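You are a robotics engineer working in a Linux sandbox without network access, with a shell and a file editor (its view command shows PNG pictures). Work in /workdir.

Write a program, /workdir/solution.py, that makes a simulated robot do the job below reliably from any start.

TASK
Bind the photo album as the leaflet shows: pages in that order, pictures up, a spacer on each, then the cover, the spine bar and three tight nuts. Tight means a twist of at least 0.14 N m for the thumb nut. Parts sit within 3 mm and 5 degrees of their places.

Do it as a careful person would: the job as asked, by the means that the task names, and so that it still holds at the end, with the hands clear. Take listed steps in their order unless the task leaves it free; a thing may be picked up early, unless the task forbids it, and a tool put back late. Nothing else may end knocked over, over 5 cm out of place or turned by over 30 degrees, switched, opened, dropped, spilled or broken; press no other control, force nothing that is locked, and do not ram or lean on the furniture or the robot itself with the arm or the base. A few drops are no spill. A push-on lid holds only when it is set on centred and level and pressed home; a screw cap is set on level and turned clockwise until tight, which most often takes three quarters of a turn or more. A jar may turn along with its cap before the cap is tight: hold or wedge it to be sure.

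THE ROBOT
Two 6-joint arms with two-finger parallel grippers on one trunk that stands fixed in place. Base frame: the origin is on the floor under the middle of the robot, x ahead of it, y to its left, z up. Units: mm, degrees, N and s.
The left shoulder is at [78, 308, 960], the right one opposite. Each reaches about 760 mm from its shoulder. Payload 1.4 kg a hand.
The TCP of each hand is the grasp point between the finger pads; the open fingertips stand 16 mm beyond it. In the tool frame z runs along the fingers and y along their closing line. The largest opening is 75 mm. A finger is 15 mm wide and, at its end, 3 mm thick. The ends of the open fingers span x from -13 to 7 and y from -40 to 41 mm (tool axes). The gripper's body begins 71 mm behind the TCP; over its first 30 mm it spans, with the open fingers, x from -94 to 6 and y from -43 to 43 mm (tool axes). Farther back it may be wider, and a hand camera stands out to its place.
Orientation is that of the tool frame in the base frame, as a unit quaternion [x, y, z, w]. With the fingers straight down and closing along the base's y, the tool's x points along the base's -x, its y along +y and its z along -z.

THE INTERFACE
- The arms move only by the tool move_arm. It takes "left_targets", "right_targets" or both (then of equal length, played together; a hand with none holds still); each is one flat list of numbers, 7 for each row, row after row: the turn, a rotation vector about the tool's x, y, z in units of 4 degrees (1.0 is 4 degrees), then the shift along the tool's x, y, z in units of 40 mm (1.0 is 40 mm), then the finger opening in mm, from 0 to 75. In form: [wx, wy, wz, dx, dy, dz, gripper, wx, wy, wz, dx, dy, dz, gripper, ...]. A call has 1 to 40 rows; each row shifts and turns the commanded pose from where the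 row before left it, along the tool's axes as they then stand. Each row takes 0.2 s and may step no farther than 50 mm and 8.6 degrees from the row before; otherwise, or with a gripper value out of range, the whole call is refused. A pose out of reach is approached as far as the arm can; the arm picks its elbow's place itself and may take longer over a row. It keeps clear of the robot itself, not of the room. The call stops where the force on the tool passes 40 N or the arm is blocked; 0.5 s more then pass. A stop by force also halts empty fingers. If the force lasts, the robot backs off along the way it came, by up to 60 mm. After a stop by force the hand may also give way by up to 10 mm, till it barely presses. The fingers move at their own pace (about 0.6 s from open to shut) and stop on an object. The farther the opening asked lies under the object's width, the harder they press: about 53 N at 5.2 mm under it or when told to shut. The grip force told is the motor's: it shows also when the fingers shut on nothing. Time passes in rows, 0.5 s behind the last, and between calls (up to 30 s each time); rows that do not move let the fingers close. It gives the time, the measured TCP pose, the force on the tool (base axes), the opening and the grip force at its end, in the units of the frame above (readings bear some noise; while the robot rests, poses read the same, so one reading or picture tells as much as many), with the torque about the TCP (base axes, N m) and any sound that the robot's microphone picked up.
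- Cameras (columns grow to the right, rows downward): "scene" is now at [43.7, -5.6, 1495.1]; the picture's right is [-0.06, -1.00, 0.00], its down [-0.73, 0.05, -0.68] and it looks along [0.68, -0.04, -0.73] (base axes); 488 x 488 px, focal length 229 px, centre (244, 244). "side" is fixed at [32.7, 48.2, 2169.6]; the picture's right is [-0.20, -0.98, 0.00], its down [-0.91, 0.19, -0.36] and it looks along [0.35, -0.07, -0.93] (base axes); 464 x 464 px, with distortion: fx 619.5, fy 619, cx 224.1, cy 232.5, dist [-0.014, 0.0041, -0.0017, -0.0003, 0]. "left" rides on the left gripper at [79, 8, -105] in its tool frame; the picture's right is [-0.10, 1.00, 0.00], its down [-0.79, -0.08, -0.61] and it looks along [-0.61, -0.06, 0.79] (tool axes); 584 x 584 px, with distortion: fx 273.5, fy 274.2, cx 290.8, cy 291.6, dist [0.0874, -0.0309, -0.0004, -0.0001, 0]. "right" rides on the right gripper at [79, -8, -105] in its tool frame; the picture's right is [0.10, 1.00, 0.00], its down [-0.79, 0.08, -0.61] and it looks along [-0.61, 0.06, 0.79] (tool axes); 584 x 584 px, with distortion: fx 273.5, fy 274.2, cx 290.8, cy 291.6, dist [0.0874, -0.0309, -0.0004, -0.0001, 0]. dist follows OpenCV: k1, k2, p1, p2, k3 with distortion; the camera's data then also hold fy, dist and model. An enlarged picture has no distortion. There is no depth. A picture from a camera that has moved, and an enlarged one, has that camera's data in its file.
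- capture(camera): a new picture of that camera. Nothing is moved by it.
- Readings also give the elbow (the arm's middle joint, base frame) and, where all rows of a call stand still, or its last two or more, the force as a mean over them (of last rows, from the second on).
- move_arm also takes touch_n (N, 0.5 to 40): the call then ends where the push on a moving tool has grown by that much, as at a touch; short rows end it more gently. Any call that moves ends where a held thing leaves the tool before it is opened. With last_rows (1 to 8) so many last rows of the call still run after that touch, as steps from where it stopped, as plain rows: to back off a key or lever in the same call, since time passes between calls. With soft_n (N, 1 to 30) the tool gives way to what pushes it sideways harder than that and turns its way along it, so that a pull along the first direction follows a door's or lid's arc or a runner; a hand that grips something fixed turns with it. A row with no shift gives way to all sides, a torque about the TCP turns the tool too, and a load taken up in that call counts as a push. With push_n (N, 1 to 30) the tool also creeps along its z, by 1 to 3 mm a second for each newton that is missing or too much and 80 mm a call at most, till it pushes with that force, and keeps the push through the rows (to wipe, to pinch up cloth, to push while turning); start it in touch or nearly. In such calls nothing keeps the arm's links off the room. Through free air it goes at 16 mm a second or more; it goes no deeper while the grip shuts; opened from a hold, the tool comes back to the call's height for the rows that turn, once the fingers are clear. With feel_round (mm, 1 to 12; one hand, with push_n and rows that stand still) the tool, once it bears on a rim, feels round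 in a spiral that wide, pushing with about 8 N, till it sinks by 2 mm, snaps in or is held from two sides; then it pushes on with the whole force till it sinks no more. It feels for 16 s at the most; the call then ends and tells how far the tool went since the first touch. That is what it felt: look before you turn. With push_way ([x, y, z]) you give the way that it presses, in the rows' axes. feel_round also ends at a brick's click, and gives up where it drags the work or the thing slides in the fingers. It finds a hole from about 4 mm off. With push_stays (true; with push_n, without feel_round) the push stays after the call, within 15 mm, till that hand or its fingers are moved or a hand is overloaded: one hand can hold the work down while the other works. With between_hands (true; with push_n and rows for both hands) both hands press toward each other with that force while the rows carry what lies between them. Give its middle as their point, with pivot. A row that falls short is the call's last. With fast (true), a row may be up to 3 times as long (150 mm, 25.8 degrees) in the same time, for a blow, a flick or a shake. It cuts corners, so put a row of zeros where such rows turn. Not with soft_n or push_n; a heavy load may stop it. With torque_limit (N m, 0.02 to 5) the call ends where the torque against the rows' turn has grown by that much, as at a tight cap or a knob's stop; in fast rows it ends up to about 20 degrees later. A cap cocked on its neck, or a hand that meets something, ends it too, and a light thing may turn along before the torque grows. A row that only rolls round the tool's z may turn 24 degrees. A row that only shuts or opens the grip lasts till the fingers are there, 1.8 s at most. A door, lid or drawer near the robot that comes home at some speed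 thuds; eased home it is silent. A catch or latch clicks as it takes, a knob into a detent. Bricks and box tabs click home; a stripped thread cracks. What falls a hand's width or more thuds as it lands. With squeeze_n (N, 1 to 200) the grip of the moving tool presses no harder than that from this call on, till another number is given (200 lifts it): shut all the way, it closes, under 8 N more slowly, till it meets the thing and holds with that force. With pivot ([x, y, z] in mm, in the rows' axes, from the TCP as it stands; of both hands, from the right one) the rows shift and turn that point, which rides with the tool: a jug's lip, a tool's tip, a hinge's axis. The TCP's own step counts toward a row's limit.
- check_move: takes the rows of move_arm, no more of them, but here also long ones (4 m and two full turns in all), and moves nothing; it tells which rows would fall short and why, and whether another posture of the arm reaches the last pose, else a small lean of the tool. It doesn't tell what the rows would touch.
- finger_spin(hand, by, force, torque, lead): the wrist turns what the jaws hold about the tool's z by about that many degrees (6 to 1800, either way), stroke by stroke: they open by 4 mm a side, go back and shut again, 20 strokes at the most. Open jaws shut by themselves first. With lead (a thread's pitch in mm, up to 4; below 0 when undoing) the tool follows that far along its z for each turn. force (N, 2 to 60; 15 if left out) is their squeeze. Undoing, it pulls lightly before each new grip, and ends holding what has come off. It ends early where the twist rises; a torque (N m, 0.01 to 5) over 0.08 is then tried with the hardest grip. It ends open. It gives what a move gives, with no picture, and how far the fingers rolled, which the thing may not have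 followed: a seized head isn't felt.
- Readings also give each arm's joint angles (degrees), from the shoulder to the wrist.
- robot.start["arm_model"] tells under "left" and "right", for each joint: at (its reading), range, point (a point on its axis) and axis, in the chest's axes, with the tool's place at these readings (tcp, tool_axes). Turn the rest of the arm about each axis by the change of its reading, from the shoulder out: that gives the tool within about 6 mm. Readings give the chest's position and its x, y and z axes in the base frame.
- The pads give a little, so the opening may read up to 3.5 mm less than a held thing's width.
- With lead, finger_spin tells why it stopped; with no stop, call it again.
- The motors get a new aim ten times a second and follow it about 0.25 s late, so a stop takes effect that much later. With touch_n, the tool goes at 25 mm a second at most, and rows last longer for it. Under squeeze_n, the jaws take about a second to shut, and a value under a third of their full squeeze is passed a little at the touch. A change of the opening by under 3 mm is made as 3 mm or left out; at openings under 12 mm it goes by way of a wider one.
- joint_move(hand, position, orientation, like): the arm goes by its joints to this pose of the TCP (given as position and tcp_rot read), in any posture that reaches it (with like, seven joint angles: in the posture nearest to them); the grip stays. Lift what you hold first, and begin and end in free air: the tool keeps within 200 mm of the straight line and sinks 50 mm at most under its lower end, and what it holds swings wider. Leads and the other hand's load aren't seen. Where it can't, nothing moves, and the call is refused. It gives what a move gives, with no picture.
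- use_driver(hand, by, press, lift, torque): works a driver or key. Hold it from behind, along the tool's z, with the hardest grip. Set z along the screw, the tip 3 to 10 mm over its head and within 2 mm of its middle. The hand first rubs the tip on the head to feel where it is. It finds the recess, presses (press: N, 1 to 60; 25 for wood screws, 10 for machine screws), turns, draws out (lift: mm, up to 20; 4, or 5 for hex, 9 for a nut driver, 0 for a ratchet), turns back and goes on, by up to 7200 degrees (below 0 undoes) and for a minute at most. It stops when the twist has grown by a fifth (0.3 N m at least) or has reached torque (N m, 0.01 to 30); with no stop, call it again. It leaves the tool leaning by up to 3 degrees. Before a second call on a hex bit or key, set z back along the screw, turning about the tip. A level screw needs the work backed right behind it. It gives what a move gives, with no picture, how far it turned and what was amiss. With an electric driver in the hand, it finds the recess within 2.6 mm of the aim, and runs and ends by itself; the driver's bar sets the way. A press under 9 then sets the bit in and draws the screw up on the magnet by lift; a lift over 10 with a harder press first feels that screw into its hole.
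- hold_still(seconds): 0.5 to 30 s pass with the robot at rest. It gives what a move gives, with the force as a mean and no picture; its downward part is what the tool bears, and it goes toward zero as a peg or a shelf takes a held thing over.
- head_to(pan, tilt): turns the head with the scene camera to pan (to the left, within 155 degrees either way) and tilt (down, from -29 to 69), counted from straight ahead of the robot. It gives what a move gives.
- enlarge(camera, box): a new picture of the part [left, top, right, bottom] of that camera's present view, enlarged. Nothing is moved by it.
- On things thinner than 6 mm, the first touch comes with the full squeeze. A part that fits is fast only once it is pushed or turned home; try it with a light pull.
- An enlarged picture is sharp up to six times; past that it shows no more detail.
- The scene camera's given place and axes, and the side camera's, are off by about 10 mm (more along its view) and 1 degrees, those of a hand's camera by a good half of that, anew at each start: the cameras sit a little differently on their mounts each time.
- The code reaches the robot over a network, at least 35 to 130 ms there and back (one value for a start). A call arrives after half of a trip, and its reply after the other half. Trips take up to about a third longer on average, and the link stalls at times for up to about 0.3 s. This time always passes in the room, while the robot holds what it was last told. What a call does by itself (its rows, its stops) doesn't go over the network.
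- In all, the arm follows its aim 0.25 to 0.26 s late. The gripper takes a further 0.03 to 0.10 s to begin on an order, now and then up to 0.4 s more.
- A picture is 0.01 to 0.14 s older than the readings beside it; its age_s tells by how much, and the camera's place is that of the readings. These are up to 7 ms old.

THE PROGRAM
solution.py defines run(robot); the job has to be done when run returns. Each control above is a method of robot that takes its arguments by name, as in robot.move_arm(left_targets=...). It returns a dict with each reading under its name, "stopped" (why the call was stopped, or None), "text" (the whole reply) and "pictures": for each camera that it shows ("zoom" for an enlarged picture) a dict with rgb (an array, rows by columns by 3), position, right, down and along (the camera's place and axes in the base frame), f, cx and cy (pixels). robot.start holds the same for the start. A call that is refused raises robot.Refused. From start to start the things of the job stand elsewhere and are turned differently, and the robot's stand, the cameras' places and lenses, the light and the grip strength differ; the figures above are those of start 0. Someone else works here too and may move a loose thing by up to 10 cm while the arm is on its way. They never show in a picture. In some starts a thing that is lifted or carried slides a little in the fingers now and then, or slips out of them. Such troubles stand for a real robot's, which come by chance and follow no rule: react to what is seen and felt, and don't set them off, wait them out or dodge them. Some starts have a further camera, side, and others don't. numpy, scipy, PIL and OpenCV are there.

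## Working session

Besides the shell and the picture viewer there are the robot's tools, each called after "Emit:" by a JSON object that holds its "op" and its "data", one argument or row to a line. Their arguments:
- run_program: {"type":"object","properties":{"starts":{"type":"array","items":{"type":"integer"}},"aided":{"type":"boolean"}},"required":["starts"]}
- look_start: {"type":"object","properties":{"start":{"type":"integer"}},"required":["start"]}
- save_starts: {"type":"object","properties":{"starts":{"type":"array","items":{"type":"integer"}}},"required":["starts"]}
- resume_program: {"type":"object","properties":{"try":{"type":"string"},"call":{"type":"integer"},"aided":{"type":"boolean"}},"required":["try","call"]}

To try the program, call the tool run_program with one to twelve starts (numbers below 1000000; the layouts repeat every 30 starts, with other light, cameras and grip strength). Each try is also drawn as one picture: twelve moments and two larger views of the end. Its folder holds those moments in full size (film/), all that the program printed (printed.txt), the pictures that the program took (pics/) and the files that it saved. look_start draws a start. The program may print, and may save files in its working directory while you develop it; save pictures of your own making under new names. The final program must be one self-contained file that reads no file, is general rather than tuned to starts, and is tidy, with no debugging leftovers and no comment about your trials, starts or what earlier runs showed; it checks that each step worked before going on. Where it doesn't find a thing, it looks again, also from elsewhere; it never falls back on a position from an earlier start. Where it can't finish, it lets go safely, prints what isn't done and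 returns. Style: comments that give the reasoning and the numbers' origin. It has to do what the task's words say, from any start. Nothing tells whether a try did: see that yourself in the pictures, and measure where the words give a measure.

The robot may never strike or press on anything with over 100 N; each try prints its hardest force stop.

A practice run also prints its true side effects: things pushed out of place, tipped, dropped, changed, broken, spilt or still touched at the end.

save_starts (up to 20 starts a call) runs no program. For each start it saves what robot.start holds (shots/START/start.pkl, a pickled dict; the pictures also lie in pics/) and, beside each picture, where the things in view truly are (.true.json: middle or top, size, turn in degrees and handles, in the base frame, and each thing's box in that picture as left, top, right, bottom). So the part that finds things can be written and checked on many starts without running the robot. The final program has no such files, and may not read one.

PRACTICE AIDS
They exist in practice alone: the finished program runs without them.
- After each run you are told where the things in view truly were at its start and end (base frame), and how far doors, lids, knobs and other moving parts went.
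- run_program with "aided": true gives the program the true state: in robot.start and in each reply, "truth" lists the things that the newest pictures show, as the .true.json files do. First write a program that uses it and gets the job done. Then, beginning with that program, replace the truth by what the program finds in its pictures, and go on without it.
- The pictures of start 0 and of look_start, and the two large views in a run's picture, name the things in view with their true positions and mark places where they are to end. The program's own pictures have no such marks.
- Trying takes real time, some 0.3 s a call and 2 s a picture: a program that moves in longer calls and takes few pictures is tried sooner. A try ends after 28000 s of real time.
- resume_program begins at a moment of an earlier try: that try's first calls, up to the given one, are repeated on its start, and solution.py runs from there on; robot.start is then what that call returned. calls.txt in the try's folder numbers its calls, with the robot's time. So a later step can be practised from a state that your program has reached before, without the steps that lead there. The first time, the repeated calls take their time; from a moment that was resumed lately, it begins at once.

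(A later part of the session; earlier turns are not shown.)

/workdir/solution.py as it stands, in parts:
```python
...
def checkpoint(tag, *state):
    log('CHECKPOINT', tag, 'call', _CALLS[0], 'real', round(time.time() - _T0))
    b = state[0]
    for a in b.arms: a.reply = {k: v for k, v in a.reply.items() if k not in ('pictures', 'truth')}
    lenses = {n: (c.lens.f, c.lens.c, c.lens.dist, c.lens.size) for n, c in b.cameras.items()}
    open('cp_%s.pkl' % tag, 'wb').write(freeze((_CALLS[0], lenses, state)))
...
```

Emit:
{"op": "run_program", "data": {
  "starts": [30,31,33,35,36,37,39,43,49,47,53,58],
  "aided": true
}}

```text
start 30: the program ran to its end; ended at 256 s after 134 calls; force stops 0; side effects: album spacer is still touched; picture: runs/033_start30/film.png
truly, at the start (base frame, mm): purple album page middle [520.0, -295.0, 824.0], turned 90.0 degrees; spacer strip middle [530.0, 123.0, 756.0], turned -90.0 degrees; blue album page middle [520.0, -397.0, 824.0], turned 90.0 degrees; spacer strip middle [530.0, 167.0, 756.0], turned -90.0 degrees; green album page middle [520.0, -227.0, 824.0], turned 90.0 degrees; spacer strip middle [530.0, 211.0, 756.0], turned -90.0 degrees; yellow album page middle [520.0, -363.0, 824.0], turned 90.0 degrees; spacer strip middle [530.0, 255.0, 756.0], turned -90.0 degrees; orange album page middle [520.0, -431.0, 824.0], turned 90.0 degrees; spacer strip middle [530.0, 299.0, 756.0], turned -90.0 degrees; red album page middle [520.0, -261.0, 824.0], turned 90.0 degrees; spacer strip middle [530.0, 343.0, 756.0], turned -90.0 degrees; album front cover middle [520.0, -330.0, 818.0], turned 90.0 degrees; spine bar middle [530.0, 387.0, 758.0], turned -90.0 degrees; thumb nut middle [469.0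, -88.0, 747.0], turned -44.0 degrees; thumb nut middle [392.0, -51.0, 747.0], turned -168.0 degrees
truly, at the end (base frame, mm): purple album page middle [528.0, -39.0, 782.0], turned -180.0 degrees; spacer strip middle [529.0, 125.0, 804.0], turned -90.0 degrees; blue album page middle [520.0, -397.0, 824.0], turned 90.0 degrees; spacer strip middle [530.0, 167.0, 756.0], turned -90.0 degrees; green album page middle [520.0, -227.0, 824.0], turned 90.0 degrees; spacer strip middle [530.0, 211.0, 756.0], turned -90.0 degrees; yellow album page middle [520.0, -363.0, 824.0], turned 90.0 degrees; spacer strip middle [530.0, 255.0, 756.0], turned -90.0 degrees; orange album page middle [520.0, -431.0, 824.0], turned 90.0 degrees; spacer strip middle [530.0, 299.0, 756.0], turned -90.0 degrees; red album page middle [520.0, -261.0, 824.0], turned 90.0 degrees; spacer strip middle [530.0, 343.0, 756.0], turned -90.0 degrees; album front cover middle [520.0, -330.0, 818.0], turned 90.0 degrees; spine bar middle [530.0, 387.0, 758.0], turned -90.0 degrees; thumb nut middle [330.0, -39.0, 747.0], turned 16.0 degrees; thumb nut middle [392.0, -51.0, 747.0], turned -168.0 degrees

start 31: the program ran to its end; ended at 548 s after 392 calls; force stops 0; side effects: none; picture: runs/033_start31/film.png
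truly, at the start (base frame, mm): purple album page middle [420.0, -295.0, 824.0], turned 90.0 degrees; spacer strip middle [430.0, 123.0, 756.0], turned -90.0 degrees; blue album page middle [420.0, -397.0, 824.0], turned 90.0 degrees; spacer strip middle [430.0, 167.0, 756.0], turned -90.0 degrees; green album page middle [420.0, -227.0, 824.0], turned 90.0 degrees; spacer strip middle [430.0, 211.0, 756.0], turned -90.0 degrees; yellow album page middle [420.0, -363.0, 824.0], turned 90.0 degrees; spacer strip middle [430.0, 255.0, 756.0], turned -90.0 degrees; orange album page middle [420.0, -431.0, 824.0], turned 90.0 degrees; spacer strip middle [430.0, 299.0, 756.0], turned -90.0 degrees; red album page middle [420.0, -261.0, 824.0], turned 90.0 degrees; spacer strip middle [430.0, 343.0, 756.0], turned -90.0 degrees; album front cover middle [420.0, -330.0, 818.0], turned 90.0 degrees; spine bar middle [430.0, 387.0, 758.0], turned -90.0 degrees; thumb nut middle [339.0, 67.0, 747.0], turned -88.0 degrees; thumb nut middle [355.0, 10.0, 747.0], turned -175.0 degrees
truly, at the end (base frame, mm): purple album page middle [428.0, -38.0, 782.0], turned 180.0 degrees; spacer strip middle [493.0, -39.0, 783.0], turned 180.0 degrees; blue album page middle [429.0, -39.0, 787.0], turned -180.0 degrees; spacer strip middle [494.0, -40.0, 788.0], turned -180.0 degrees; green album page middle [428.0, -38.0, 792.0], turned 180.0 degrees; spacer strip middle [493.0, -39.0, 793.0], turned 180.0 degrees; yellow album page middle [428.0, -39.0, 797.0], turned -180.0 degrees; spacer strip middle [493.0, -39.0, 798.0], turned -180.0 degrees; orange album page middle [420.0, -431.0, 824.0], turned 90.0 degrees; spacer strip middle [430.0, 299.0, 756.0], turned -90.0 degrees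; red album page middle [420.0, -261.0, 824.0], turned 90.0 degrees; spacer strip middle [430.0, 343.0, 756.0], turned -90.0 degrees; album front cover middle [420.0, -330.0, 818.0], turned 90.0 degrees; spine bar middle [430.0, 387.0, 758.0], turned -90.0 degrees; thumb nut middle [296.0, -18.0, 747.0], turned -87.0 degrees; thumb nut middle [303.0, 60.0, 747.0], turned -144.0 degrees

start 33: the program ran to its end; ended at 450 s after 310 calls; force stops 0; side effects: album spacer is still touched; picture: runs/033_start33/film.png
truly, at the start (base frame, mm): purple album page middle [420.0, -345.0, 824.0], turned 90.0 degrees; spacer strip middle [430.0, 73.0, 756.0], turned -90.0 degrees; blue album page middle [420.0, -447.0, 824.0], turned 90.0 degrees; spacer strip middle [430.0, 117.0, 756.0], turned -90.0 degrees; green album page middle [420.0, -277.0, 824.0], turned 90.0 degrees; spacer strip middle [430.0, 161.0, 756.0], turned -90.0 degrees; yellow album page middle [420.0, -413.0, 824.0], turned 90.0 degrees; spacer strip middle [430.0, 205.0, 756.0], turned -90.0 degrees; orange album page middle [420.0, -481.0, 824.0], turned 90.0 degrees; spacer strip middle [430.0, 249.0, 756.0], turned -90.0 degrees; red album page middle [420.0, -311.0, 824.0], turned 90.0 degrees; spacer strip middle [430.0, 293.0, 756.0], turned -90.0 degrees; album front cover middle [420.0, -380.0, 818.0], turned 90.0 degrees; spine bar middle [430.0, 337.0, 758.0], turned -90.0 degrees; thumb nut middle [431.0, 393.0, 747.0], turned 135.0 degrees; thumb nut middle [247.0, 243.0, 747.0], turned -126.0 degrees
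truly, at the end (base frame, mm): purple album page middle [429.0, -89.0, 782.0], turned 180.0 degrees; spacer strip middle [494.0, -90.0, 783.0], turned -180.0 degrees; blue album page middle [428.0, -89.0, 787.0], turned -180.0 degrees; spacer strip middle [494.0, -90.0, 788.0], turned -180.0 degrees; green album page middle [429.0, -89.0, 792.0], turned 180.0 degrees; spacer strip middle [495.0, -89.0, 793.0], turned -180.0 degrees; yellow album page middle [428.0, -89.0, 797.0], turned 180.0 degrees; spacer strip middle [493.0, -88.0, 864.0], turned -179.0 degrees; orange album page middle [420.0, -481.0, 824.0], turned 90.0 degrees; spacer strip middle [430.0, 249.0, 756.0], turned -90.0 degrees; red album page middle [420.0, -311.0, 824.0], turned 90.0 degrees; spacer strip middle [430.0, 293.0, 756.0], turned -90.0 degrees; album front cover middle [420.0, -380.0, 818.0], turned 90.0 degrees; spine bar middle [430.0, 337.0, 758.0], turned -90.0 degrees; thumb nut middle [431.0, 393.0, 747.0], turned 135.0 degrees; thumb nut middle [247.0, 243.0, 747.0], turned -126.0 degrees

start 35: the program ran to its end; ended at 141 s after 106 calls; force stops 0; side effects: album spacer is still touched; picture: runs/033_start35/film.png
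truly, at the start (base frame, mm): purple album page middle [520.0, -195.0, 824.0], turned 90.0 degrees; spacer strip middle [530.0, 223.0, 756.0], turned -90.0 degrees; blue album page middle [520.0, -297.0, 824.0], turned 90.0 degrees; spacer strip middle [530.0, 267.0, 756.0], turned -90.0 degrees; green album page middle [520.0, -127.0, 824.0], turned 90.0 degrees; spacer strip middle [530.0, 311.0, 756.0], turned -90.0 degrees; yellow album page middle [520.0, -263.0, 824.0], turned 90.0 degrees; spacer strip middle [530.0, 355.0, 756.0], turned -90.0 degrees; orange album page middle [520.0, -331.0, 824.0], turned 90.0 degrees; spacer strip middle [530.0, 399.0, 756.0], turned -90.0 degrees; red album page middle [520.0, -161.0, 824.0], turned 90.0 degrees; spacer strip middle [530.0, 443.0, 756.0], turned -90.0 degrees; album front cover middle [520.0, -230.0, 818.0], turned 90.0 degrees; spine bar middle [530.0, 487.0, 758.0], turned -90.0 degrees; thumb nut middle [342.0, 192.0, 747.0], turned -139.0 degrees; thumb nut middle [397.0, 110.0, 747.0], turned 34.0 degrees
truly, at the end (base frame, mm): purple album page middle [528.0, 61.0, 782.0], turned -180.0 degrees; spacer strip middle [531.0, 223.0, 804.0], turned -90.0 degrees; blue album page middle [520.0, -297.0, 824.0], turned 90.0 degrees; spacer strip middle [530.0, 267.0, 756.0], turned -90.0 degrees; green album page middle [520.0, -127.0, 824.0], turned 90.0 degrees; spacer strip middle [530.0, 311.0, 756.0], turned -90.0 degrees; yellow album page middle [520.0, -263.0, 824.0], turned 90.0 degrees; spacer strip middle [530.0, 355.0, 756.0], turned -90.0 degrees; orange album page middle [520.0, -331.0, 824.0], turned 90.0 degrees; spacer strip middle [530.0, 399.0, 756.0], turned -90.0 degrees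; red album page middle [520.0, -161.0, 824.0], turned 90.0 degrees; spacer strip middle [530.0, 443.0, 756.0], turned -90.0 degrees; album front cover middle [520.0, -230.0, 818.0], turned 90.0 degrees; spine bar middle [530.0, 487.0, 758.0], turned -90.0 degrees; thumb nut middle [342.0, 192.0, 747.0], turned -139.0 degrees; thumb nut middle [397.0, 110.0, 747.0], turned 34.0 degrees

start 36: the program ran to its end; ended at 1746 s after 1159 calls; force stops 0; side effects: none; picture: runs/033_start36/film.png
truly, at the start (base frame, mm): purple album page middle [470.0, -245.0, 824.0], turned 90.0 degrees; spacer strip middle [480.0, 173.0, 756.0], turned -90.0 degrees; blue album page middle [470.0, -347.0, 824.0], turned 90.0 degrees; spacer strip middle [480.0, 217.0, 756.0], turned -90.0 degrees; green album page middle [470.0, -177.0, 824.0], turned 90.0 degrees; spacer strip middle [480.0, 261.0, 756.0], turned -90.0 degrees; yellow album page middle [470.0, -313.0, 824.0], turned 90.0 degrees; spacer strip middle [480.0, 305.0, 756.0], turned -90.0 degrees; orange album page middle [470.0, -381.0, 824.0], turned 90.0 degrees; spacer strip middle [480.0, 349.0, 756.0], turned -90.0 degrees; red album page middle [470.0, -211.0, 824.0], turned 90.0 degrees; spacer strip middle [480.0, 393.0, 756.0], turned -90.0 degrees; album front cover middle [470.0, -280.0, 818.0], turned 90.0 degrees; spine bar middle [480.0, 437.0, 758.0], turned -90.0 degrees; thumb nut middle [328.0, 101.0, 747.0], turned 76.0 degrees; thumb nut middle [384.0, 3.0, 747.0], turned 29.0 degrees
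truly, at the end (base frame, mm): purple album page middle [478.0, 11.0, 782.0], turned 180.0 degrees; spacer strip middle [543.0, 9.0, 783.0], turned 180.0 degrees; blue album page middle [478.0, 11.0, 787.0], turned 180.0 degrees; spacer strip middle [544.0, 9.0, 788.0], turned 180.0 degrees; green album page middle [478.0, 11.0, 792.0], turned 180.0 degrees; spacer strip middle [543.0, 10.0, 792.0], turned 180.0 degrees; yellow album page middle [478.0, 11.0, 798.0], turned 180.0 degrees; spacer strip middle [543.0, 10.0, 797.0], turned 180.0 degrees; orange album page middle [478.0, 11.0, 803.0], turned 180.0 degrees; spacer strip middle [544.0, 10.0, 802.0], turned 180.0 degrees; red album page middle [478.0, 10.0, 809.0], turned -180.0 degrees; spacer strip middle [544.0, 10.0, 807.0], turned -180.0 degrees; album front cover middle [485.0, 10.0, 814.0], turned -180.0 degrees; spine bar middle [545.0, 10.0, 816.0], turned 180.0 degrees; thumb nut middle [544.0, -48.0, 827.0], turned 95.0 degrees; thumb nut middle [544.0, 10.0, 827.0], turned 80.0 degrees

start 37: the program ran to its end; ended at 192 s after 122 calls; force stops 0; side effects: album spacer is still touched; picture: runs/033_start37/film.png
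truly, at the start (base frame, mm): purple album page middle [470.0, -295.0, 824.0], turned 90.0 degrees; spacer strip middle [480.0, 123.0, 756.0], turned -90.0 degrees; blue album page middle [470.0, -397.0, 824.0], turned 90.0 degrees; spacer strip middle [480.0, 167.0, 756.0], turned -90.0 degrees; green album page middle [470.0, -227.0, 824.0], turned 90.0 degrees; spacer strip middle [480.0, 211.0, 756.0], turned -90.0 degrees; yellow album page middle [470.0, -363.0, 824.0], turned 90.0 degrees; spacer strip middle [480.0, 255.0, 756.0], turned -90.0 degrees; orange album page middle [470.0, -431.0, 824.0], turned 90.0 degrees; spacer strip middle [480.0, 299.0, 756.0], turned -90.0 degrees; red album page middle [470.0, -261.0, 824.0], turned 90.0 degrees; spacer strip middle [480.0, 343.0, 756.0], turned -90.0 degrees; album front cover middle [470.0, -330.0, 818.0], turned 90.0 degrees; spine bar middle [480.0, 387.0, 758.0], turned -90.0 degrees; thumb nut middle [307.0, 175.0, 747.0], turned 49.0 degrees; thumb nut middle [310.0, -122.0, 747.0], turned -2.0 degrees
truly, at the end (base frame, mm): purple album page middle [479.0, -38.0, 782.0], turned 180.0 degrees; spacer strip middle [537.0, -38.0, 853.0], turned -179.0 degrees; blue album page middle [470.0, -397.0, 824.0], turned 90.0 degrees; spacer strip middle [480.0, 167.0, 756.0], turned -90.0 degrees; green album page middle [470.0, -227.0, 824.0], turned 90.0 degrees; spacer strip middle [480.0, 211.0, 756.0], turned -90.0 degrees; yellow album page middle [470.0, -363.0, 824.0], turned 90.0 degrees; spacer strip middle [480.0, 255.0, 756.0], turned -90.0 degrees; orange album page middle [470.0, -431.0, 824.0], turned 90.0 degrees; spacer strip middle [480.0, 299.0, 756.0], turned -90.0 degrees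; red album page middle [470.0, -261.0, 824.0], turned 90.0 degrees; spacer strip middle [480.0, 343.0, 756.0], turned -90.0 degrees; album front cover middle [470.0, -330.0, 818.0], turned 90.0 degrees; spine bar middle [480.0, 387.0, 758.0], turned -90.0 degrees; thumb nut middle [307.0, 175.0, 747.0], turned 49.0 degrees; thumb nut middle [310.0, -122.0, 747.0], turned -2.0 degrees

start 39: the program ran to its end; ended at 583 s after 440 calls; force stops 0; side effects: none; picture: runs/033_start39/film.png
truly, at the start (base frame, mm): purple album page middle [470.0, -195.0, 824.0], turned 90.0 degrees; spacer strip middle [480.0, 223.0, 756.0], turned -90.0 degrees; blue album page middle [470.0, -297.0, 824.0], turned 90.0 degrees; spacer strip middle [480.0, 267.0, 756.0], turned -90.0 degrees; green album page middle [470.0, -127.0, 824.0], turned 90.0 degrees; spacer strip middle [480.0, 311.0, 756.0], turned -90.0 degrees; yellow album page middle [470.0, -263.0, 824.0], turned 90.0 degrees; spacer strip middle [480.0, 355.0, 756.0], turned -90.0 degrees; orange album page middle [470.0, -331.0, 824.0], turned 90.0 degrees; spacer strip middle [480.0, 399.0, 756.0], turned -90.0 degrees; red album page middle [470.0, -161.0, 824.0], turned 90.0 degrees; spacer strip middle [480.0, 443.0, 756.0], turned -90.0 degrees; album front cover middle [470.0, -230.0, 818.0], turned 90.0 degrees; spine bar middle [480.0, 487.0, 758.0], turned -90.0 degrees; thumb nut middle [366.0, 364.0, 747.0], turned -66.0 degrees; thumb nut middle [249.0, 408.0, 747.0], turned -5.0 degrees
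truly, at the end (base frame, mm): purple album page middle [478.0, 61.0, 782.0], turned -180.0 degrees; spacer strip middle [543.0, 60.0, 783.0], turned 180.0 degrees; blue album page middle [478.0, 61.0, 787.0], turned -180.0 degrees; spacer strip middle [544.0, 60.0, 788.0], turned -180.0 degrees; green album page middle [478.0, 61.0, 792.0], turned 180.0 degrees; spacer strip middle [543.0, 60.0, 793.0], turned 180.0 degrees; yellow album page middle [478.0, 61.0, 797.0], turned -180.0 degrees; spacer strip middle [544.0, 60.0, 798.0], turned 180.0 degrees; orange album page middle [478.0, 61.0, 802.0], turned -180.0 degrees; spacer strip middle [544.0, 60.0, 803.0], turned 180.0 degrees; red album page middle [470.0, -161.0, 824.0], turned 90.0 degrees; spacer strip middle [480.0, 443.0, 756.0], turned -90.0 degrees; album front cover middle [470.0, -230.0, 818.0], turned 90.0 degrees; spine bar middle [480.0, 487.0, 758.0], turned -90.0 degrees; thumb nut middle [366.0, 364.0, 747.0], turned -66.0 degrees; thumb nut middle [249.0, 408.0, 747.0], turned -5.0 degrees

start 43: the program ran to its end; ended at 33 s after 27 calls; force stops 0; side effects: none; picture: runs/033_start43/film.png
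truly, at the start (base frame, mm): purple album page middle [520.0, -145.0, 824.0], turned 90.0 degrees; spacer strip middle [530.0, 273.0, 756.0], turned -90.0 degrees; blue album page middle [520.0, -247.0, 824.0], turned 90.0 degrees; spacer strip middle [530.0, 317.0, 756.0], turned -90.0 degrees; green album page middle [520.0, -77.0, 824.0], turned 90.0 degrees; spacer strip middle [530.0, 361.0, 756.0], turned -90.0 degrees; yellow album page middle [520.0, -213.0, 824.0], turned 90.0 degrees; spacer strip middle [530.0, 405.0, 756.0], turned -90.0 degrees; orange album page middle [520.0, -281.0, 824.0], turned 90.0 degrees; spacer strip middle [530.0, 449.0, 756.0], turned -90.0 degrees; red album page middle [520.0, -111.0, 824.0], turned 90.0 degrees; spacer strip middle [530.0, 493.0, 756.0], turned -90.0 degrees; album front cover middle [520.0, -180.0, 818.0], turned 90.0 degrees; spine bar middle [530.0, 537.0, 758.0], turned -90.0 degrees; thumb nut middle [460.0, 81.0, 747.0], turned -12.0 degrees; thumb nut middle [454.0, 147.0, 747.0], turned 148.0 degrees
truly, at the end (base frame, mm): purple album page middle [520.0, -145.0, 824.0], turned 90.0 degrees; spacer strip middle [530.0, 273.0, 756.0], turned -90.0 degrees; blue album page middle [520.0, -247.0, 824.0], turned 90.0 degrees; spacer strip middle [530.0, 317.0, 756.0], turned -90.0 degrees; green album page middle [520.0, -77.0, 824.0], turned 90.0 degrees; spacer strip middle [530.0, 361.0, 756.0], turned -90.0 degrees; yellow album page middle [520.0, -213.0, 824.0], turned 90.0 degrees; spacer strip middle [530.0, 405.0, 756.0], turned -90.0 degrees; orange album page middle [520.0, -281.0, 824.0], turned 90.0 degrees; spacer strip middle [530.0, 449.0, 756.0], turned -90.0 degrees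; red album page middle [520.0, -111.0, 824.0], turned 90.0 degrees; spacer strip middle [530.0, 493.0, 756.0], turned -90.0 degrees; album front cover middle [520.0, -180.0, 818.0], turned 90.0 degrees; spine bar middle [530.0, 537.0, 758.0], turned -90.0 degrees; thumb nut middle [460.0, 81.0, 747.0], turned -12.0 degrees; thumb nut middle [454.0, 147.0, 747.0], turned 148.0 degrees

start 49: the program ran to its end; ended at 203 s after 140 calls; force stops 0; side effects: none; picture: runs/033_start49/film.png
truly, at the start (base frame, mm): purple album page middle [470.0, -145.0, 824.0], turned 90.0 degrees; spacer strip middle [480.0, 273.0, 756.0], turned -90.0 degrees; blue album page middle [470.0, -247.0, 824.0], turned 90.0 degrees; spacer strip middle [480.0, 317.0, 756.0], turned -90.0 degrees; green album page middle [470.0, -77.0, 824.0], turned 90.0 degrees; spacer strip middle [480.0, 361.0, 756.0], turned -90.0 degrees; yellow album page middle [470.0, -213.0, 824.0], turned 90.0 degrees; spacer strip middle [480.0, 405.0, 756.0], turned -90.0 degrees; orange album page middle [470.0, -281.0, 824.0], turned 90.0 degrees; spacer strip middle [480.0, 449.0, 756.0], turned -90.0 degrees; red album page middle [470.0, -111.0, 824.0], turned 90.0 degrees; spacer strip middle [480.0, 493.0, 756.0], turned -90.0 degrees; album front cover middle [470.0, -180.0, 818.0], turned 90.0 degrees; spine bar middle [480.0, 537.0, 758.0], turned -90.0 degrees; thumb nut middle [386.0, 178.0, 747.0], turned -74.0 degrees; thumb nut middle [316.0, 38.0, 747.0], turned 62.0 degrees
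truly, at the end (base frame, mm): purple album page middle [479.0, 109.0, 782.0], turned -180.0 degrees; spacer strip middle [543.0, 111.0, 783.0], turned -180.0 degrees; blue album page middle [470.0, -247.0, 824.0], turned 90.0 degrees; spacer strip middle [480.0, 317.0, 756.0], turned -90.0 degrees; green album page middle [470.0, -77.0, 824.0], turned 90.0 degrees; spacer strip middle [480.0, 361.0, 756.0], turned -90.0 degrees; yellow album page middle [470.0, -213.0, 824.0], turned 90.0 degrees; spacer strip middle [480.0, 405.0, 756.0], turned -90.0 degrees; orange album page middle [470.0, -281.0, 824.0], turned 90.0 degrees; spacer strip middle [480.0, 449.0, 756.0], turned -90.0 degrees; red album page middle [470.0, -111.0, 824.0], turned 90.0 degrees; spacer strip middle [480.0, 493.0, 756.0], turned -90.0 degrees; album front cover middle [470.0, -180.0, 818.0], turned 90.0 degrees; spine bar middle [480.0, 537.0, 758.0], turned -90.0 degrees; thumb nut middle [356.0, -12.0, 747.0], turned -164.0 degrees; thumb nut middle [316.0, 38.0, 747.0], turned 62.0 degrees

start 47: the program ran to its end; ended at 137 s after 96 calls; force stops 0; side effects: album spacer is still touched; picture: runs/033_start47/film.png
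truly, at the start (base frame, mm): purple album page middle [520.0, -245.0, 824.0], turned 90.0 degrees; spacer strip middle [530.0, 173.0, 756.0], turned -90.0 degrees; blue album page middle [520.0, -347.0, 824.0], turned 90.0 degrees; spacer strip middle [530.0, 217.0, 756.0], turned -90.0 degrees; green album page middle [520.0, -177.0, 824.0], turned 90.0 degrees; spacer strip middle [530.0, 261.0, 756.0], turned -90.0 degrees; yellow album page middle [520.0, -313.0, 824.0], turned 90.0 degrees; spacer strip middle [530.0, 305.0, 756.0], turned -90.0 degrees; orange album page middle [520.0, -381.0, 824.0], turned 90.0 degrees; spacer strip middle [530.0, 349.0, 756.0], turned -90.0 degrees; red album page middle [520.0, -211.0, 824.0], turned 90.0 degrees; spacer strip middle [530.0, 393.0, 756.0], turned -90.0 degrees; album front cover middle [520.0, -280.0, 818.0], turned 90.0 degrees; spine bar middle [530.0, 437.0, 758.0], turned -90.0 degrees; thumb nut middle [356.0, 139.0, 747.0], turned -63.0 degrees; thumb nut middle [401.0, 293.0, 747.0], turned 179.0 degrees
truly, at the end (base frame, mm): purple album page middle [528.0, 11.0, 782.0], turned -180.0 degrees; spacer strip middle [529.0, 173.0, 804.0], turned -90.0 degrees; blue album page middle [520.0, -347.0, 824.0], turned 90.0 degrees; spacer strip middle [530.0, 217.0, 756.0], turned -90.0 degrees; green album page middle [520.0, -177.0, 824.0], turned 90.0 degrees; spacer strip middle [530.0, 261.0, 756.0], turned -90.0 degrees; yellow album page middle [520.0, -313.0, 824.0], turned 90.0 degrees; spacer strip middle [530.0, 305.0, 756.0], turned -90.0 degrees; orange album page middle [520.0, -381.0, 824.0], turned 90.0 degrees; spacer strip middle [530.0, 349.0, 756.0], turned -90.0 degrees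; red album page middle [520.0, -211.0, 824.0], turned 90.0 degrees; spacer strip middle [530.0, 393.0, 756.0], turned -90.0 degrees; album front cover middle [520.0, -280.0, 818.0], turned 90.0 degrees; spine bar middle [530.0, 437.0, 758.0], turned -90.0 degrees; thumb nut middle [401.0, 293.0, 747.0], turned 179.0 degrees; thumb nut middle [304.0, 246.0, 747.0], turned -21.0 degrees

start 53: the program ran to its end; ended at 856 s after 652 calls; force stops 0; side effects: none; picture: runs/033_start53/film.png
truly, at the start (base frame, mm): purple album page middle [420.0, -195.0, 824.0], turned 90.0 degrees; spacer strip middle [430.0, 223.0, 756.0], turned -90.0 degrees; blue album page middle [420.0, -297.0, 824.0], turned 90.0 degrees; spacer strip middle [430.0, 267.0, 756.0], turned -90.0 degrees; green album page middle [420.0, -127.0, 824.0], turned 90.0 degrees; spacer strip middle [430.0, 311.0, 756.0], turned -90.0 degrees; yellow album page middle [420.0, -263.0, 824.0], turned 90.0 degrees; spacer strip middle [430.0, 355.0, 756.0], turned -90.0 degrees; orange album page middle [420.0, -331.0, 824.0], turned 90.0 degrees; spacer strip middle [430.0, 399.0, 756.0], turned -90.0 degrees; red album page middle [420.0, -161.0, 824.0], turned 90.0 degrees; spacer strip middle [430.0, 443.0, 756.0], turned -90.0 degrees; album front cover middle [420.0, -230.0, 818.0], turned 90.0 degrees; spine bar middle [430.0, 487.0, 758.0], turned -90.0 degrees; thumb nut middle [204.0, 292.0, 747.0], turned 83.0 degrees; thumb nut middle [266.0, 46.0, 747.0], turned -132.0 degrees
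truly, at the end (base frame, mm): purple album page middle [429.0, 60.0, 782.0], turned -180.0 degrees; spacer strip middle [494.0, 60.0, 783.0], turned -180.0 degrees; blue album page middle [428.0, 61.0, 787.0], turned -180.0 degrees; spacer strip middle [494.0, 60.0, 788.0], turned -180.0 degrees; green album page middle [428.0, 61.0, 792.0], turned -179.0 degrees; spacer strip middle [494.0, 60.0, 793.0], turned -180.0 degrees; yellow album page middle [429.0, 61.0, 797.0], turned -180.0 degrees; spacer strip middle [494.0, 60.0, 798.0], turned -180.0 degrees; orange album page middle [429.0, 61.0, 802.0], turned 180.0 degrees; spacer strip middle [494.0, 60.0, 803.0], turned -180.0 degrees; red album page middle [428.0, 61.0, 807.0], turned -180.0 degrees; spacer strip middle [493.0, 61.0, 808.0], turned -180.0 degrees; album front cover middle [434.0, 61.0, 812.0], turned -180.0 degrees; spine bar middle [493.0, 60.0, 818.0], turned -180.0 degrees; thumb nut middle [204.0, 292.0, 747.0], turned 83.0 degrees; thumb nut middle [266.0, 46.0, 747.0], turned -132.0 degrees

start 58: the program ran to its end; ended at 34 s after 27 calls; force stops 0; side effects: none; picture: runs/033_start58/film.png
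truly, at the start (base frame, mm): purple album page middle [520.0, -145.0, 824.0], turned 90.0 degrees; spacer strip middle [530.0, 273.0, 756.0], turned -90.0 degrees; blue album page middle [520.0, -247.0, 824.0], turned 90.0 degrees; spacer strip middle [530.0, 317.0, 756.0], turned -90.0 degrees; green album page middle [520.0, -77.0, 824.0], turned 90.0 degrees; spacer strip middle [530.0, 361.0, 756.0], turned -90.0 degrees; yellow album page middle [520.0, -213.0, 824.0], turned 90.0 degrees; spacer strip middle [530.0, 405.0, 756.0], turned -90.0 degrees; orange album page middle [520.0, -281.0, 824.0], turned 90.0 degrees; spacer strip middle [530.0, 449.0, 756.0], turned -90.0 degrees; red album page middle [520.0, -111.0, 824.0], turned 90.0 degrees; spacer strip middle [530.0, 493.0, 756.0], turned -90.0 degrees; album front cover middle [520.0, -180.0, 818.0], turned 90.0 degrees; spine bar middle [530.0, 537.0, 758.0], turned -90.0 degrees; thumb nut middle [426.0, 627.0, 747.0], turned -85.0 degrees; thumb nut middle [417.0, 56.0, 747.0], turned -145.0 degrees
truly, at the end (base frame, mm): purple album page middle [520.0, -145.0, 824.0], turned 90.0 degrees; spacer strip middle [530.0, 273.0, 756.0], turned -90.0 degrees; blue album page middle [520.0, -247.0, 824.0], turned 90.0 degrees; spacer strip middle [530.0, 317.0, 756.0], turned -90.0 degrees; green album page middle [520.0, -77.0, 824.0], turned 90.0 degrees; spacer strip middle [530.0, 361.0, 756.0], turned -90.0 degrees; yellow album page middle [520.0, -213.0, 824.0], turned 90.0 degrees; spacer strip middle [530.0, 405.0, 756.0], turned -90.0 degrees; orange album page middle [520.0, -281.0, 824.0], turned 90.0 degrees; spacer strip middle [530.0, 449.0, 756.0], turned -90.0 degrees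; red album page middle [520.0, -111.0, 824.0], turned 90.0 degrees; spacer strip middle [530.0, 493.0, 756.0], turned -90.0 degrees; album front cover middle [520.0, -180.0, 818.0], turned 90.0 degrees; spine bar middle [530.0, 537.0, 758.0], turned -90.0 degrees; thumb nut middle [495.0, 158.0, 747.0], turned -92.0 degrees; thumb nut middle [426.0, 627.0, 747.0], turned -85.0 degrees
```

```bash
cd /workdir; for d in runs/033_*; do echo "== $d"; grep -c . $d/log.txt; grep -E "^===" $d/log.txt | tail -1; grep -E "Trouble|Error|DONE|STOPPED" $d/log.txt | grep -v raise | grep -v "torque grew" | cut -c1-200; done; grep -h TEXT runs/033_*/log.txt | cut -c1-250 | sed 's/TEXT [0-9]*//' | sort | uniq -c | sort -rn | head -20
```

```text
== runs/033_start30
232
=== PART 1 spacer clock 241.8 call 125
<run_path>.Trouble: the left arm cannot reach far enough
== runs/033_start31
504
=== PART 7 spacer clock 515.4 call 359
<run_path>.Trouble: the left arm cannot reach far enough
== runs/033_start33
471
=== PART 7 spacer clock 432.5 call 298
<run_path>.Trouble: the left arm cannot reach far enough
== runs/033_start35
205
=== PART 1 spacer clock 125.8 call 94
<run_path>.Trouble: the left arm cannot reach far enough
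== runs/033_start36
1148
=== NUT [ 0. 58.  0.] clock 1435.0 call 959
DONE
== runs/033_start37
224
=== PART 1 spacer clock 174.0 call 109
<run_path>.Trouble: the left arm cannot reach far enough
== runs/033_start39
588
=== PART 9 spacer clock 553.0 call 410
<run_path>.Trouble: the left arm cannot reach far enough
== runs/033_start43
108
<run_path>.Trouble: the right arm cannot reach far enough
== runs/033_start47
202
=== PART 1 spacer clock 123.4 call 87
<run_path>.Trouble: the left arm cannot reach far enough
== runs/033_start49
252
=== PART 2 page clock 200.8 call 138
STOPPED right stopped in row 3 (right hand): the arm was blocked; the commanded pose is now the measured one [0.  0.7 1.4]
<run_path>.Trouble: the right arm was stopped on its way
== runs/033_start53
844
=== NUT [  0. -58.   0.] clock 775.7 call 583
<run_path>.Trouble: a nut has left its post
== runs/033_start58
108
<run_path>.Trouble: the right arm cannot reach far enough
     24  capture ['taken']
     21  enlarge ['7.00 times; it has an f, cx and cy of its own']
     20  enlarge ['6.99 times; it has an f, cx and cy of its own']
     12  move_arm ["left joints allow a turn about the tool's z of: [70.0, -170.0]"]
      9  move_arm ["right joints allow a turn about the tool's z of: [170.0, -70.0]"]
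      9  enlarge ['7.02 times; it has an f, cx and cy of its own']
      9  enlarge ['1.86 times; it has an f, cx and cy of its own']
      8  enlarge ['2.43 times; it has an f, cx and cy of its own']
      8  enlarge ['1.99 times; it has an f, cx and cy of its own']
      8  enlarge ['1.94 times; it has an f, cx and cy of its own']
      8  enlarge ['1.92 times; it has an f, cx and cy of its own']
      7  enlarge ['1.93 times; it has an f, cx and cy of its own']
      7  enlarge ['1.84 times; it has an f, cx and cy of its own']
      7  enlarge ['1.80 times; it has an f, cx and cy of its own']
      7  enlarge ['1.57 times; it has an f, cx and cy of its own']
      6  enlarge ['3.90 times; it has an f, cx and cy of its own']
      6  enlarge ['2.44 times; it has an f, cx and cy of its own']
      6  enlarge ['2.03 times; it has an f, cx and cy of its own']
      6  enlarge ['2.02 times; it has an f, cx and cy of its own']
      6  enlarge ['2.00 times; it has an f, cx and cy of its own']
```

```bash
cd /workdir; for d in runs/033_*; do echo "$d $(grep CHECKPOINT $d/log.txt | tail -1) $(stat -c '%y' $d/log.txt | cut -c12-19) $(stat -c '%y' $d/film.png | cut -c12-19) $(stat -c '%y' $d/solution.py | cut -c12-19)"; done; grep -E "CHECKPOINT" runs/033_start36/log.txt | tr '\n' ';' | sed 's/CHECKPOINT//g'; ls runs/033_start36/pics | wc -l; df -h /workdir | tail -1
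```

```text
runs/033_start30 CHECKPOINT p1 call 125 real 410 05:18:22 00:00:00 05:11:17
runs/033_start31 CHECKPOINT p7 call 359 real 700 05:24:18 00:00:00 05:11:42
runs/033_start33 CHECKPOINT p7 call 298 real 602 05:22:24 00:00:00 05:11:58
runs/033_start35 CHECKPOINT p1 call 94 real 204 05:15:23 00:00:00 05:11:42
runs/033_start36 CHECKPOINT n3 call 1158 real 4141 06:20:20 00:00:00 05:11:16
runs/033_start37 CHECKPOINT p1 call 109 real 302 05:16:43 00:00:00 05:11:16
runs/033_start39 CHECKPOINT p9 call 410 real 797 05:26:04 00:00:00 05:11:42
runs/033_start43  05:13:14 00:00:00 05:12:01
runs/033_start47 CHECKPOINT p1 call 87 real 207 05:15:46 00:00:00 05:12:01
runs/033_start49 CHECKPOINT p2 call 138 real 302 05:17:11 00:00:00 05:12:01
runs/033_start53 CHECKPOINT p14 call 583 real 1127 05:33:14 00:00:00 05:11:17
runs/033_start58  05:12:50 00:00:00 05:11:42
 ready call 40 real 82; p0 call 68 real 144; p1 call 119 real 246; p2 call 146 real 293; p3 call 186 real 372; p4 call 212 real 414; p5 call 261 real 505; p6 call 291 real 550; p7 call 338 real 646; p8 call 370 real 714; p9 call 409 real 814; p10 call 435 real 862; p11 call 476 real 971; p12 call 503 real 1019; p13 call 543 real 1140; p14 call 577 real 1204; n1 call 767 real 2299; n2 call 959 real 3299; n3 call 1158 real 4141;552
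/dev/vda        252G  3.2G   79G   4% /
```

```bash
cd /workdir; for s in 30 31 33 35 37 39 47; do echo "== $s"; ./lg 033_start$s | grep -v TEXT | grep -v '^$' | grep -vE '^\s+\^|^\s+~' | tail -22 | grep -E "way|File|high|hover|low|seen|lifted|===" | cut -c1-170; done
```

```text
== 30
=== PART 1 spacer clock 241.8 call 125
way spacer [  0. -24.  11.] -90 [  0.   0. 180.] -99.0
lifted 21.4 [ 0.1 -0.4 -1.2]
  File "solution.py", line 1632, in run
  File "solution.py", line 1606, in steps
  File "solution.py", line 1341, in stack
    thread(bench, part, way)
  File "solution.py", line 1290, in thread
  File "solution.py", line 934, in travel
== 31
hover holes [ 0.46 -0.08 56.38  0.48 -0.08 56.63  0.5  -0.08 56.87] F [-3.3  0.5 -0.2] q [ 29.  67.  32.  68.  57. -57.] open 21.3
seen holes [-0.97 -0.25 40.4  -1.04 -0.25 40.72 -1.12 -0.25 41.03] F [-2.1  1.1  0. ] q [ 29.  68.  35.  66.  57. -57.] open 21.3
low 40 holes [-1.31  0.52 37.57 -1.35  0.52 36.96 -1.39  0.52 36.36] F [ 6.8 -1.5 -0.3] q [ 30.  67.  37.  65.  59. -57.] open 21.3
  File "solution.py", line 1632, in run
  File "solution.py", line 1606, in steps
  File "solution.py", line 1341, in stack
    thread(bench, part, way)
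  File "solution.py", line 1324, in thread
    arm.line(arm.hand @ way.retreat, step=8)
  File "solution.py", line 759, in line
== 33
way spacer [  0. -24.  11.] -86 [  0.   0. 180.] 6.7
lifted 21.3 [-0.5  0.7 -1.8]
high holes [-1.84  1.52 81.31 -0.78  1.53 81.8   0.28  1.54 82.29] F [-7.7  5.2 -0.4] q [ 35.  69.  23.  67.  60. -47.] open 21.3
  File "solution.py", line 1632, in run
  File "solution.py", line 1606, in steps
  File "solution.py", line 1341, in stack
    thread(bench, part, way)
  File "solution.py", line 1297, in thread
  File "solution.py", line 759, in line
== 35
=== PART 1 spacer clock 125.8 call 94
way spacer [  0. -24.  11.] -90 [  0.   0. 180.] -99.0
lifted 21.4 [-0.2 -0.2 -1.3]
  File "solution.py", line 1632, in run
  File "solution.py", line 1606, in steps
  File "solution.py", line 1341, in stack
    thread(bench, part, way)
  File "solution.py", line 1290, in thread
  File "solution.py", line 934, in travel
== 37
way spacer [  0. -24.  11.] -90 [  0.   0. 180.] 6.5
lifted 21.3 [ 2.5 -1.3 -1.5]
high holes [-6.34  1.64 70.1  -4.85  1.67 69.33 -3.35  1.69 68.56] F [-6.7  3.8 -1.4] q [ 28.  67.  28.  64.  59. -54.] open 21.3
  File "solution.py", line 1632, in run
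  File "solution.py", line 1606, in steps
  File "solution.py", line 1341, in stack
    thread(bench, part, way)
  File "solution.py", line 1297, in thread
  File "solution.py", line 759, in line
== 39
seen holes [-0.82 -0.09 43.67 -1.04 -0.09 43.71 -1.25 -0.09 43.75] F [-4.4  0.6  0.4] q [ 16.  64.  41.  67.  52. -65.] open 21.4
low 43 holes [-0.37 -1.41 44.81 -0.72 -1.41 45.05 -1.07 -1.41 45.3 ] F [ 6.7 -1.  -1.2] q [ 16.  66.  37.  70.  52. -65.] open 21.4
  File "solution.py", line 1632, in run
  File "solution.py", line 1606, in steps
  File "solution.py", line 1341, in stack
    thread(bench, part, way)
  File "solution.py", line 1324, in thread
    arm.line(arm.hand @ way.retreat, step=8)
  File "solution.py", line 759, in line
== 47
=== PART 1 spacer clock 123.4 call 87
way spacer [  0. -24.  11.] -90 [  0.   0. 180.] -99.0
lifted 21.4 [-5.5  1.9 -0.9]
  File "solution.py", line 1632, in run
  File "solution.py", line 1606, in steps
  File "solution.py", line 1341, in stack
    thread(bench, part, way)
  File "solution.py", line 1290, in thread
  File "solution.py", line 934, in travel
```

```bash
cd /workdir; ./lg 033_start36 | grep -v TEXT | awk '/=== NUT/{n++} n==1' | grep -vE "fix left|fix right|locate nut" | cut -c1-190; echo; ./lg 033_start53 | grep -v TEXT | awk '/=== NUT/{n++} n==1' | cut -c1-170 | head -70
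```

```text
=== NUT [  0. -58.   0.] clock 804.8 call 577
sweeps [('left', 15, -85), ('right', 100, -45)]
fasten [  0. -58.   0.] right 87.5 -32.5 [-215.83   90.3   -40.  ] 8.0 75
at grasp [ 0.2   0.13  0.28 -0.45  0.9   0.14] [-2.1 -3.2  0.8]
shut 19.1 16.5 [ 0.57 -0.12  0.56  0.1   2.34  0.99] [1.1 2.5 0.2]
nut lifted 19.1 [-6.55  0.05 19.49]
  nut at [-2.53 -0.71 72.3 ]
  nut at [ 0.09  0.4  59.86]
peck 0 [-0.19  0.05 44.48] [2.7 1.7 2. ]
  nut at [ 0.01  0.46 44.87]
stroke 0 None -32 [ 0.5  -1.81 44.11] [-9.1 -8.  -0.4] [ 0.09 -0.06  0.11] 19.1 16.3
  nut at [-0.09  0.07 44.71]
stroke 1 None -32 [-0.22 -0.65 44.26] [-8.  -8.7 -0.8] [0.1  0.02 0.08] 19.3 17.0
stroke 2 None -32 [ 0.34 -0.49 44.41] [ 3.   1.4 -0.9] [-0.03  0.04  0.1 ] 19.1 18.0
stroke 3 None -32 [-0.05 -0.14 43.28] [-6.4 -6.5 -0.6] [0.   0.06 0.12] 19.1 15.7
  nut at [-0.12  0.02 43.99]
stroke 4 None -32 [ 0.59 -0.49 42.39] [-8.6 -8.1 -0.8] [0.06 0.01 0.09] 19.1 16.7
stroke 5 None -32 [ 0.17  0.03 42.43] [-8.3 -8.4 -0.7] [0.03 0.04 0.1 ] 19.1 17.1
stroke 6 None -32 [ 0.72 -0.4  42.77] [-3.3 -3.1 -0.8] [0.   0.06 0.03] 18.6 17.3
  nut at [-0.01 -0.03 43.08]
stroke 7 None -32 [ 0.89 -0.93 42.02] [-5.5 -4.9  0.6] [0.03 0.05 0.09] 18.9 16.6
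stroke 8 None -32 [ 0.4  -0.5  42.28] [-1.3 -2.1 -0.4] [-0.08  0.08  0.12] 19.1 16.8
stroke 9 None -32 [ 0.75 -0.67 41.59] [-7.5 -7.3 -0.6] [-0.04 -0.03  0.1 ] 18.9 16.3
  nut at [ 0.09  0.   42.09]
stroke 10 None -32 [ 1.28 -1.01 41.23] [ 1.2 -0.4  0.3] [-0.11  0.07  0.08] 18.4 34.3
stroke 11 None -32 [ 0.92 -0.73 40.89] [-4.  -4.6 -0.1] [-0.09  0.13  0.13] 18.4 40.8
  nut at [-0.01 -0.01 41.59]
stroke 12 None -32 [ 0.36 -1.19 40.57] [-8.6 -8.6  0.7] [ 0.15 -0.13  0.07] 18.4 40.6
  nut at [ 0.04  0.01 41.22]
stroke 13 None -32 [-1.28 -1.64 40.55] [-6.4 -6.5 -0.2] [-0.04 -0.01  0.1 ] 18.4 46.0
  nut at [-0.11 -0.02 40.75]
STOPPED right stopped in row 2 (right hand): the torque grew by the amount asked; the commanded pose is now the measured one [-6.1 -1.5  0.3]
stroke 14 stopped in row 2 (right hand): the torque grew by the amount asked; the commanded pose is now the measured one 85 [ 0.28 -0.31 40.11] [-6.1 -1.5  0.3] [-0.01 -0.12 -0.02] 21.4 50.8
  nut at [-0.06  0.   40.54]
stroke 15 None -33 [ 0.15 -0.74 39.24] [-8.5 -8.9  0. ] [ 0.01 -0.14  0.09] 18.4 58.6
  nut at [-0.08  0.01 40.32]
stroke 16 None -32 [ 0.34 -1.34 40.29] [-6.3 -7.7 -0.3] [-0.08  0.01  0.13] 18.4 58.9
  nut at [-0.01 -0.03 39.74]
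stroke 17 None -32 [ 0.34 -0.67 39.64] [-4.4 -5.8  0.1] [-0.03 -0.06  0.11] 18.4 59.4
  nut at [ 0.01  0.02 40.31]
stroke 18 None -32 [ 0.3  -1.33 38.8 ] [-9.8 -9.2  0.2] [ 0.16 -0.17  0.26] 18.4 58.8
  nut at [-0.15 -0.   40.48]
STOPPED right stopped in row 3 (right hand): the torque grew by the amount asked; the commanded pose is now the measured one [-4.3 -0.9 -2. ]
stroke 19 stopped in row 3 (right hand): the torque grew by the amount asked; the commanded pose is now the measured one 70 [ 0.09 -0.23 40.02] [-4.3 -0.9 -2. ] [ 0.05  0.   -0.06] 18.4 59.1
  nut at [-0.13 -0.02 40.14]
STOPPED right stopped in row 3 (right hand): the torque grew by the amount asked; the commanded pose is now the measured one [-7.  -2.4 -2.4]
stroke 20 stopped in row 3 (right hand): the torque grew by the amount asked; the commanded pose is now the measured one 76 [ 0.71  2.06 39.4 ] [-7.  -2.4 -2.4] [ 0.14  0.   -0.08] 18.4 58.9
  nut at [-0.03  0.01 40.74]
CHECKPOINT n1 call 767 real 2299

=== NUT [  0. -58.   0.] clock 775.7 call 583
sweeps [('left', 35, -105), ('right', 110, -35)]
fasten [  0. -58.   0.] right 97.5 -22.5 [-192.54  -73.02  -40.  ] 8.0 75
  locate nut [0.56] [-0.04  0.03  0.   -0.4   1.92 -1.23] [0.29 0.29 0.01 0.18 0.86 0.57] #233
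at grasp [ 0.14  0.31 -0.24 -0.76 -0.16 -0.65] [ 0.6 -0.6  1.4]
shut 19.2 16.0 [ 0.07  0.14 -0.15 -1.34  0.17 -1.34] [-3.4 -3.1  2. ]
  locate nut [0.76] [-0.16  0.09  0.   -0.54  1.38 -0.75] [0.55 0.58 0.01 0.22 1.04 0.31] #234
nut lifted 19.2 [-9.75  0.13 17.85]
  fix right 0.53 [-0.46 -0.03  0.14 -0.66  1.01 -3.41] [0.14 0.14 0.07 0.21 0.45 0.39] #235
  locate nut [0.78] [ 0.13  0.01  0.   -0.06  0.01  0.03] [0.53 0.6  0.01 0.21 0.81 0.26] #236
  nut at [-0.16  0.78 66.37]
  fix right 0.55 [-0.04 -0.04 -0.   -0.27  0.65  0.42] [0.11 0.12 0.06 0.15 0.42 0.29] #237
  locate nut [0.79] [ 0.06  0.05  0.    0.02 -0.08  0.03] [0.54 0.59 0.01 0.21 0.81 0.26] #238
  nut at [ 0.88 -0.2  58.64]
peck 0 [-0.39  0.43 48.21] [-8.7 -3.6  0.2]
  fix right 0.59 [-0.08  0.01  0.02 -0.42  0.71 -1.14] [0.1  0.11 0.06 0.14 0.42 0.27] #239
  locate nut [0.8] [ 0.02  0.02  0.    0.03 -0.    0.05] [0.53 0.59 0.01 0.21 0.82 0.25] #240
  nut at [-0.8   1.74 55.76]
peck 0 [ 1.05  0.47 47.93] [6.4 2.4 2.7]
  fix right 0.54 [ 0.03 -0.01 -0.11 -0.11  0.44  0.44] [0.09 0.12 0.07 0.13 0.4  0.24] #241
  locate nut [0.81] [ 0.05  0.06 -0.   -0.05 -0.02  0.06] [0.54 0.59 0.01 0.21 0.82 0.24] #242
  nut at [ 1.26  0.81 48.41]
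  fix right 0.52 [-0.03 -0.08  0.08 -0.18 -0.24 -1.06] [0.09 0.11 0.07 0.14 0.36 0.27] #243
  locate nut [0.8] [-0.02  0.01  0.    0.03  0.04 -0.03] [0.53 0.59 0.01 0.21 0.81 0.25] #244
  nut at [ 1.55  5.45 60.71]
peck 1 [-0.66  0.66 47.35] [-5.6 -2.4  0.1]
  fix right 0.61 [ 0.04 -0.04 -0.11  0.07  0.27  0.68] [0.09 0.09 0.06 0.11 0.37 0.22] #245
  locate nut [0.8] [ 0.01  0.   -0.   -0.04  0.07 -0.01] [0.54 0.59 0.01 0.21 0.82 0.25] #246
  nut at [ 0.15  2.82 48.35]
  fix right 0.57 [-0.05 -0.02 -0.01 -0.29  0.15 -0.68] [0.09 0.1  0.06 0.12 0.39 0.25] #247
  locate nut [0.8] [-0.03  0.01  0.    0.02 -0.03  0.  ] [0.54 0.59 0.01 0.21 0.81 0.25] #248
  nut at [-0.63 -1.27 53.93]
peck -1 [-0.39 -0.29 47.21] [-10.5  -3.7   1. ]
  fix right 0.61 [ 0.06  0.   -0.07  0.1   0.21  0.48] [0.08 0.09 0.06 0.11 0.37 0.22] #249
  locate nut [0.81] [ 0.16 -0.   -0.   -0.   -0.05  0.15] [0.54 0.59 0.01 0.21 0.81 0.25] #250
  nut at [ 0.04 -0.16 47.91]
stroke 0 None -23 [ 2.6  -2.81 49.64] [ 2.9  2.3 -0.3] [ 0.01 -0.05  0.03] 19.2 15.4
  fix right 0.6 [-0.07 -0.1   0.01 -0.4   0.71 -0.13] [0.1  0.1  0.06 0.13 0.43 0.27] #251
  locate nut [0.16] [-0.03 -0.01 -0.   -0.07  0.01  0.48] [0.48 0.48 0.01 0.19 0.48 0.22] #252
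Traceback (most recent call last):
  File "solution.py", line 1632, in run
    steps(bench, order)
    ~~~~~^^^^^^^^^^^^^^
  File "solution.py", line 1610, in steps
    fasten(bench, post)
    ~~~~~~^^^^^^^^^^^^^
  File "solution.py", line 1546, in fasten
    screw_down(bench, arm, nut, post, first, last)
    ~~~~~~~~~~^^^^^^^^^^^^^^^^^^^^^^^^^^^^^^^^^^^^
  File "solution.py", line 1520, in screw_down
    raise Trouble('a nut has left its post')
<run_path>.Trouble: a nut has left its post
 #253
```

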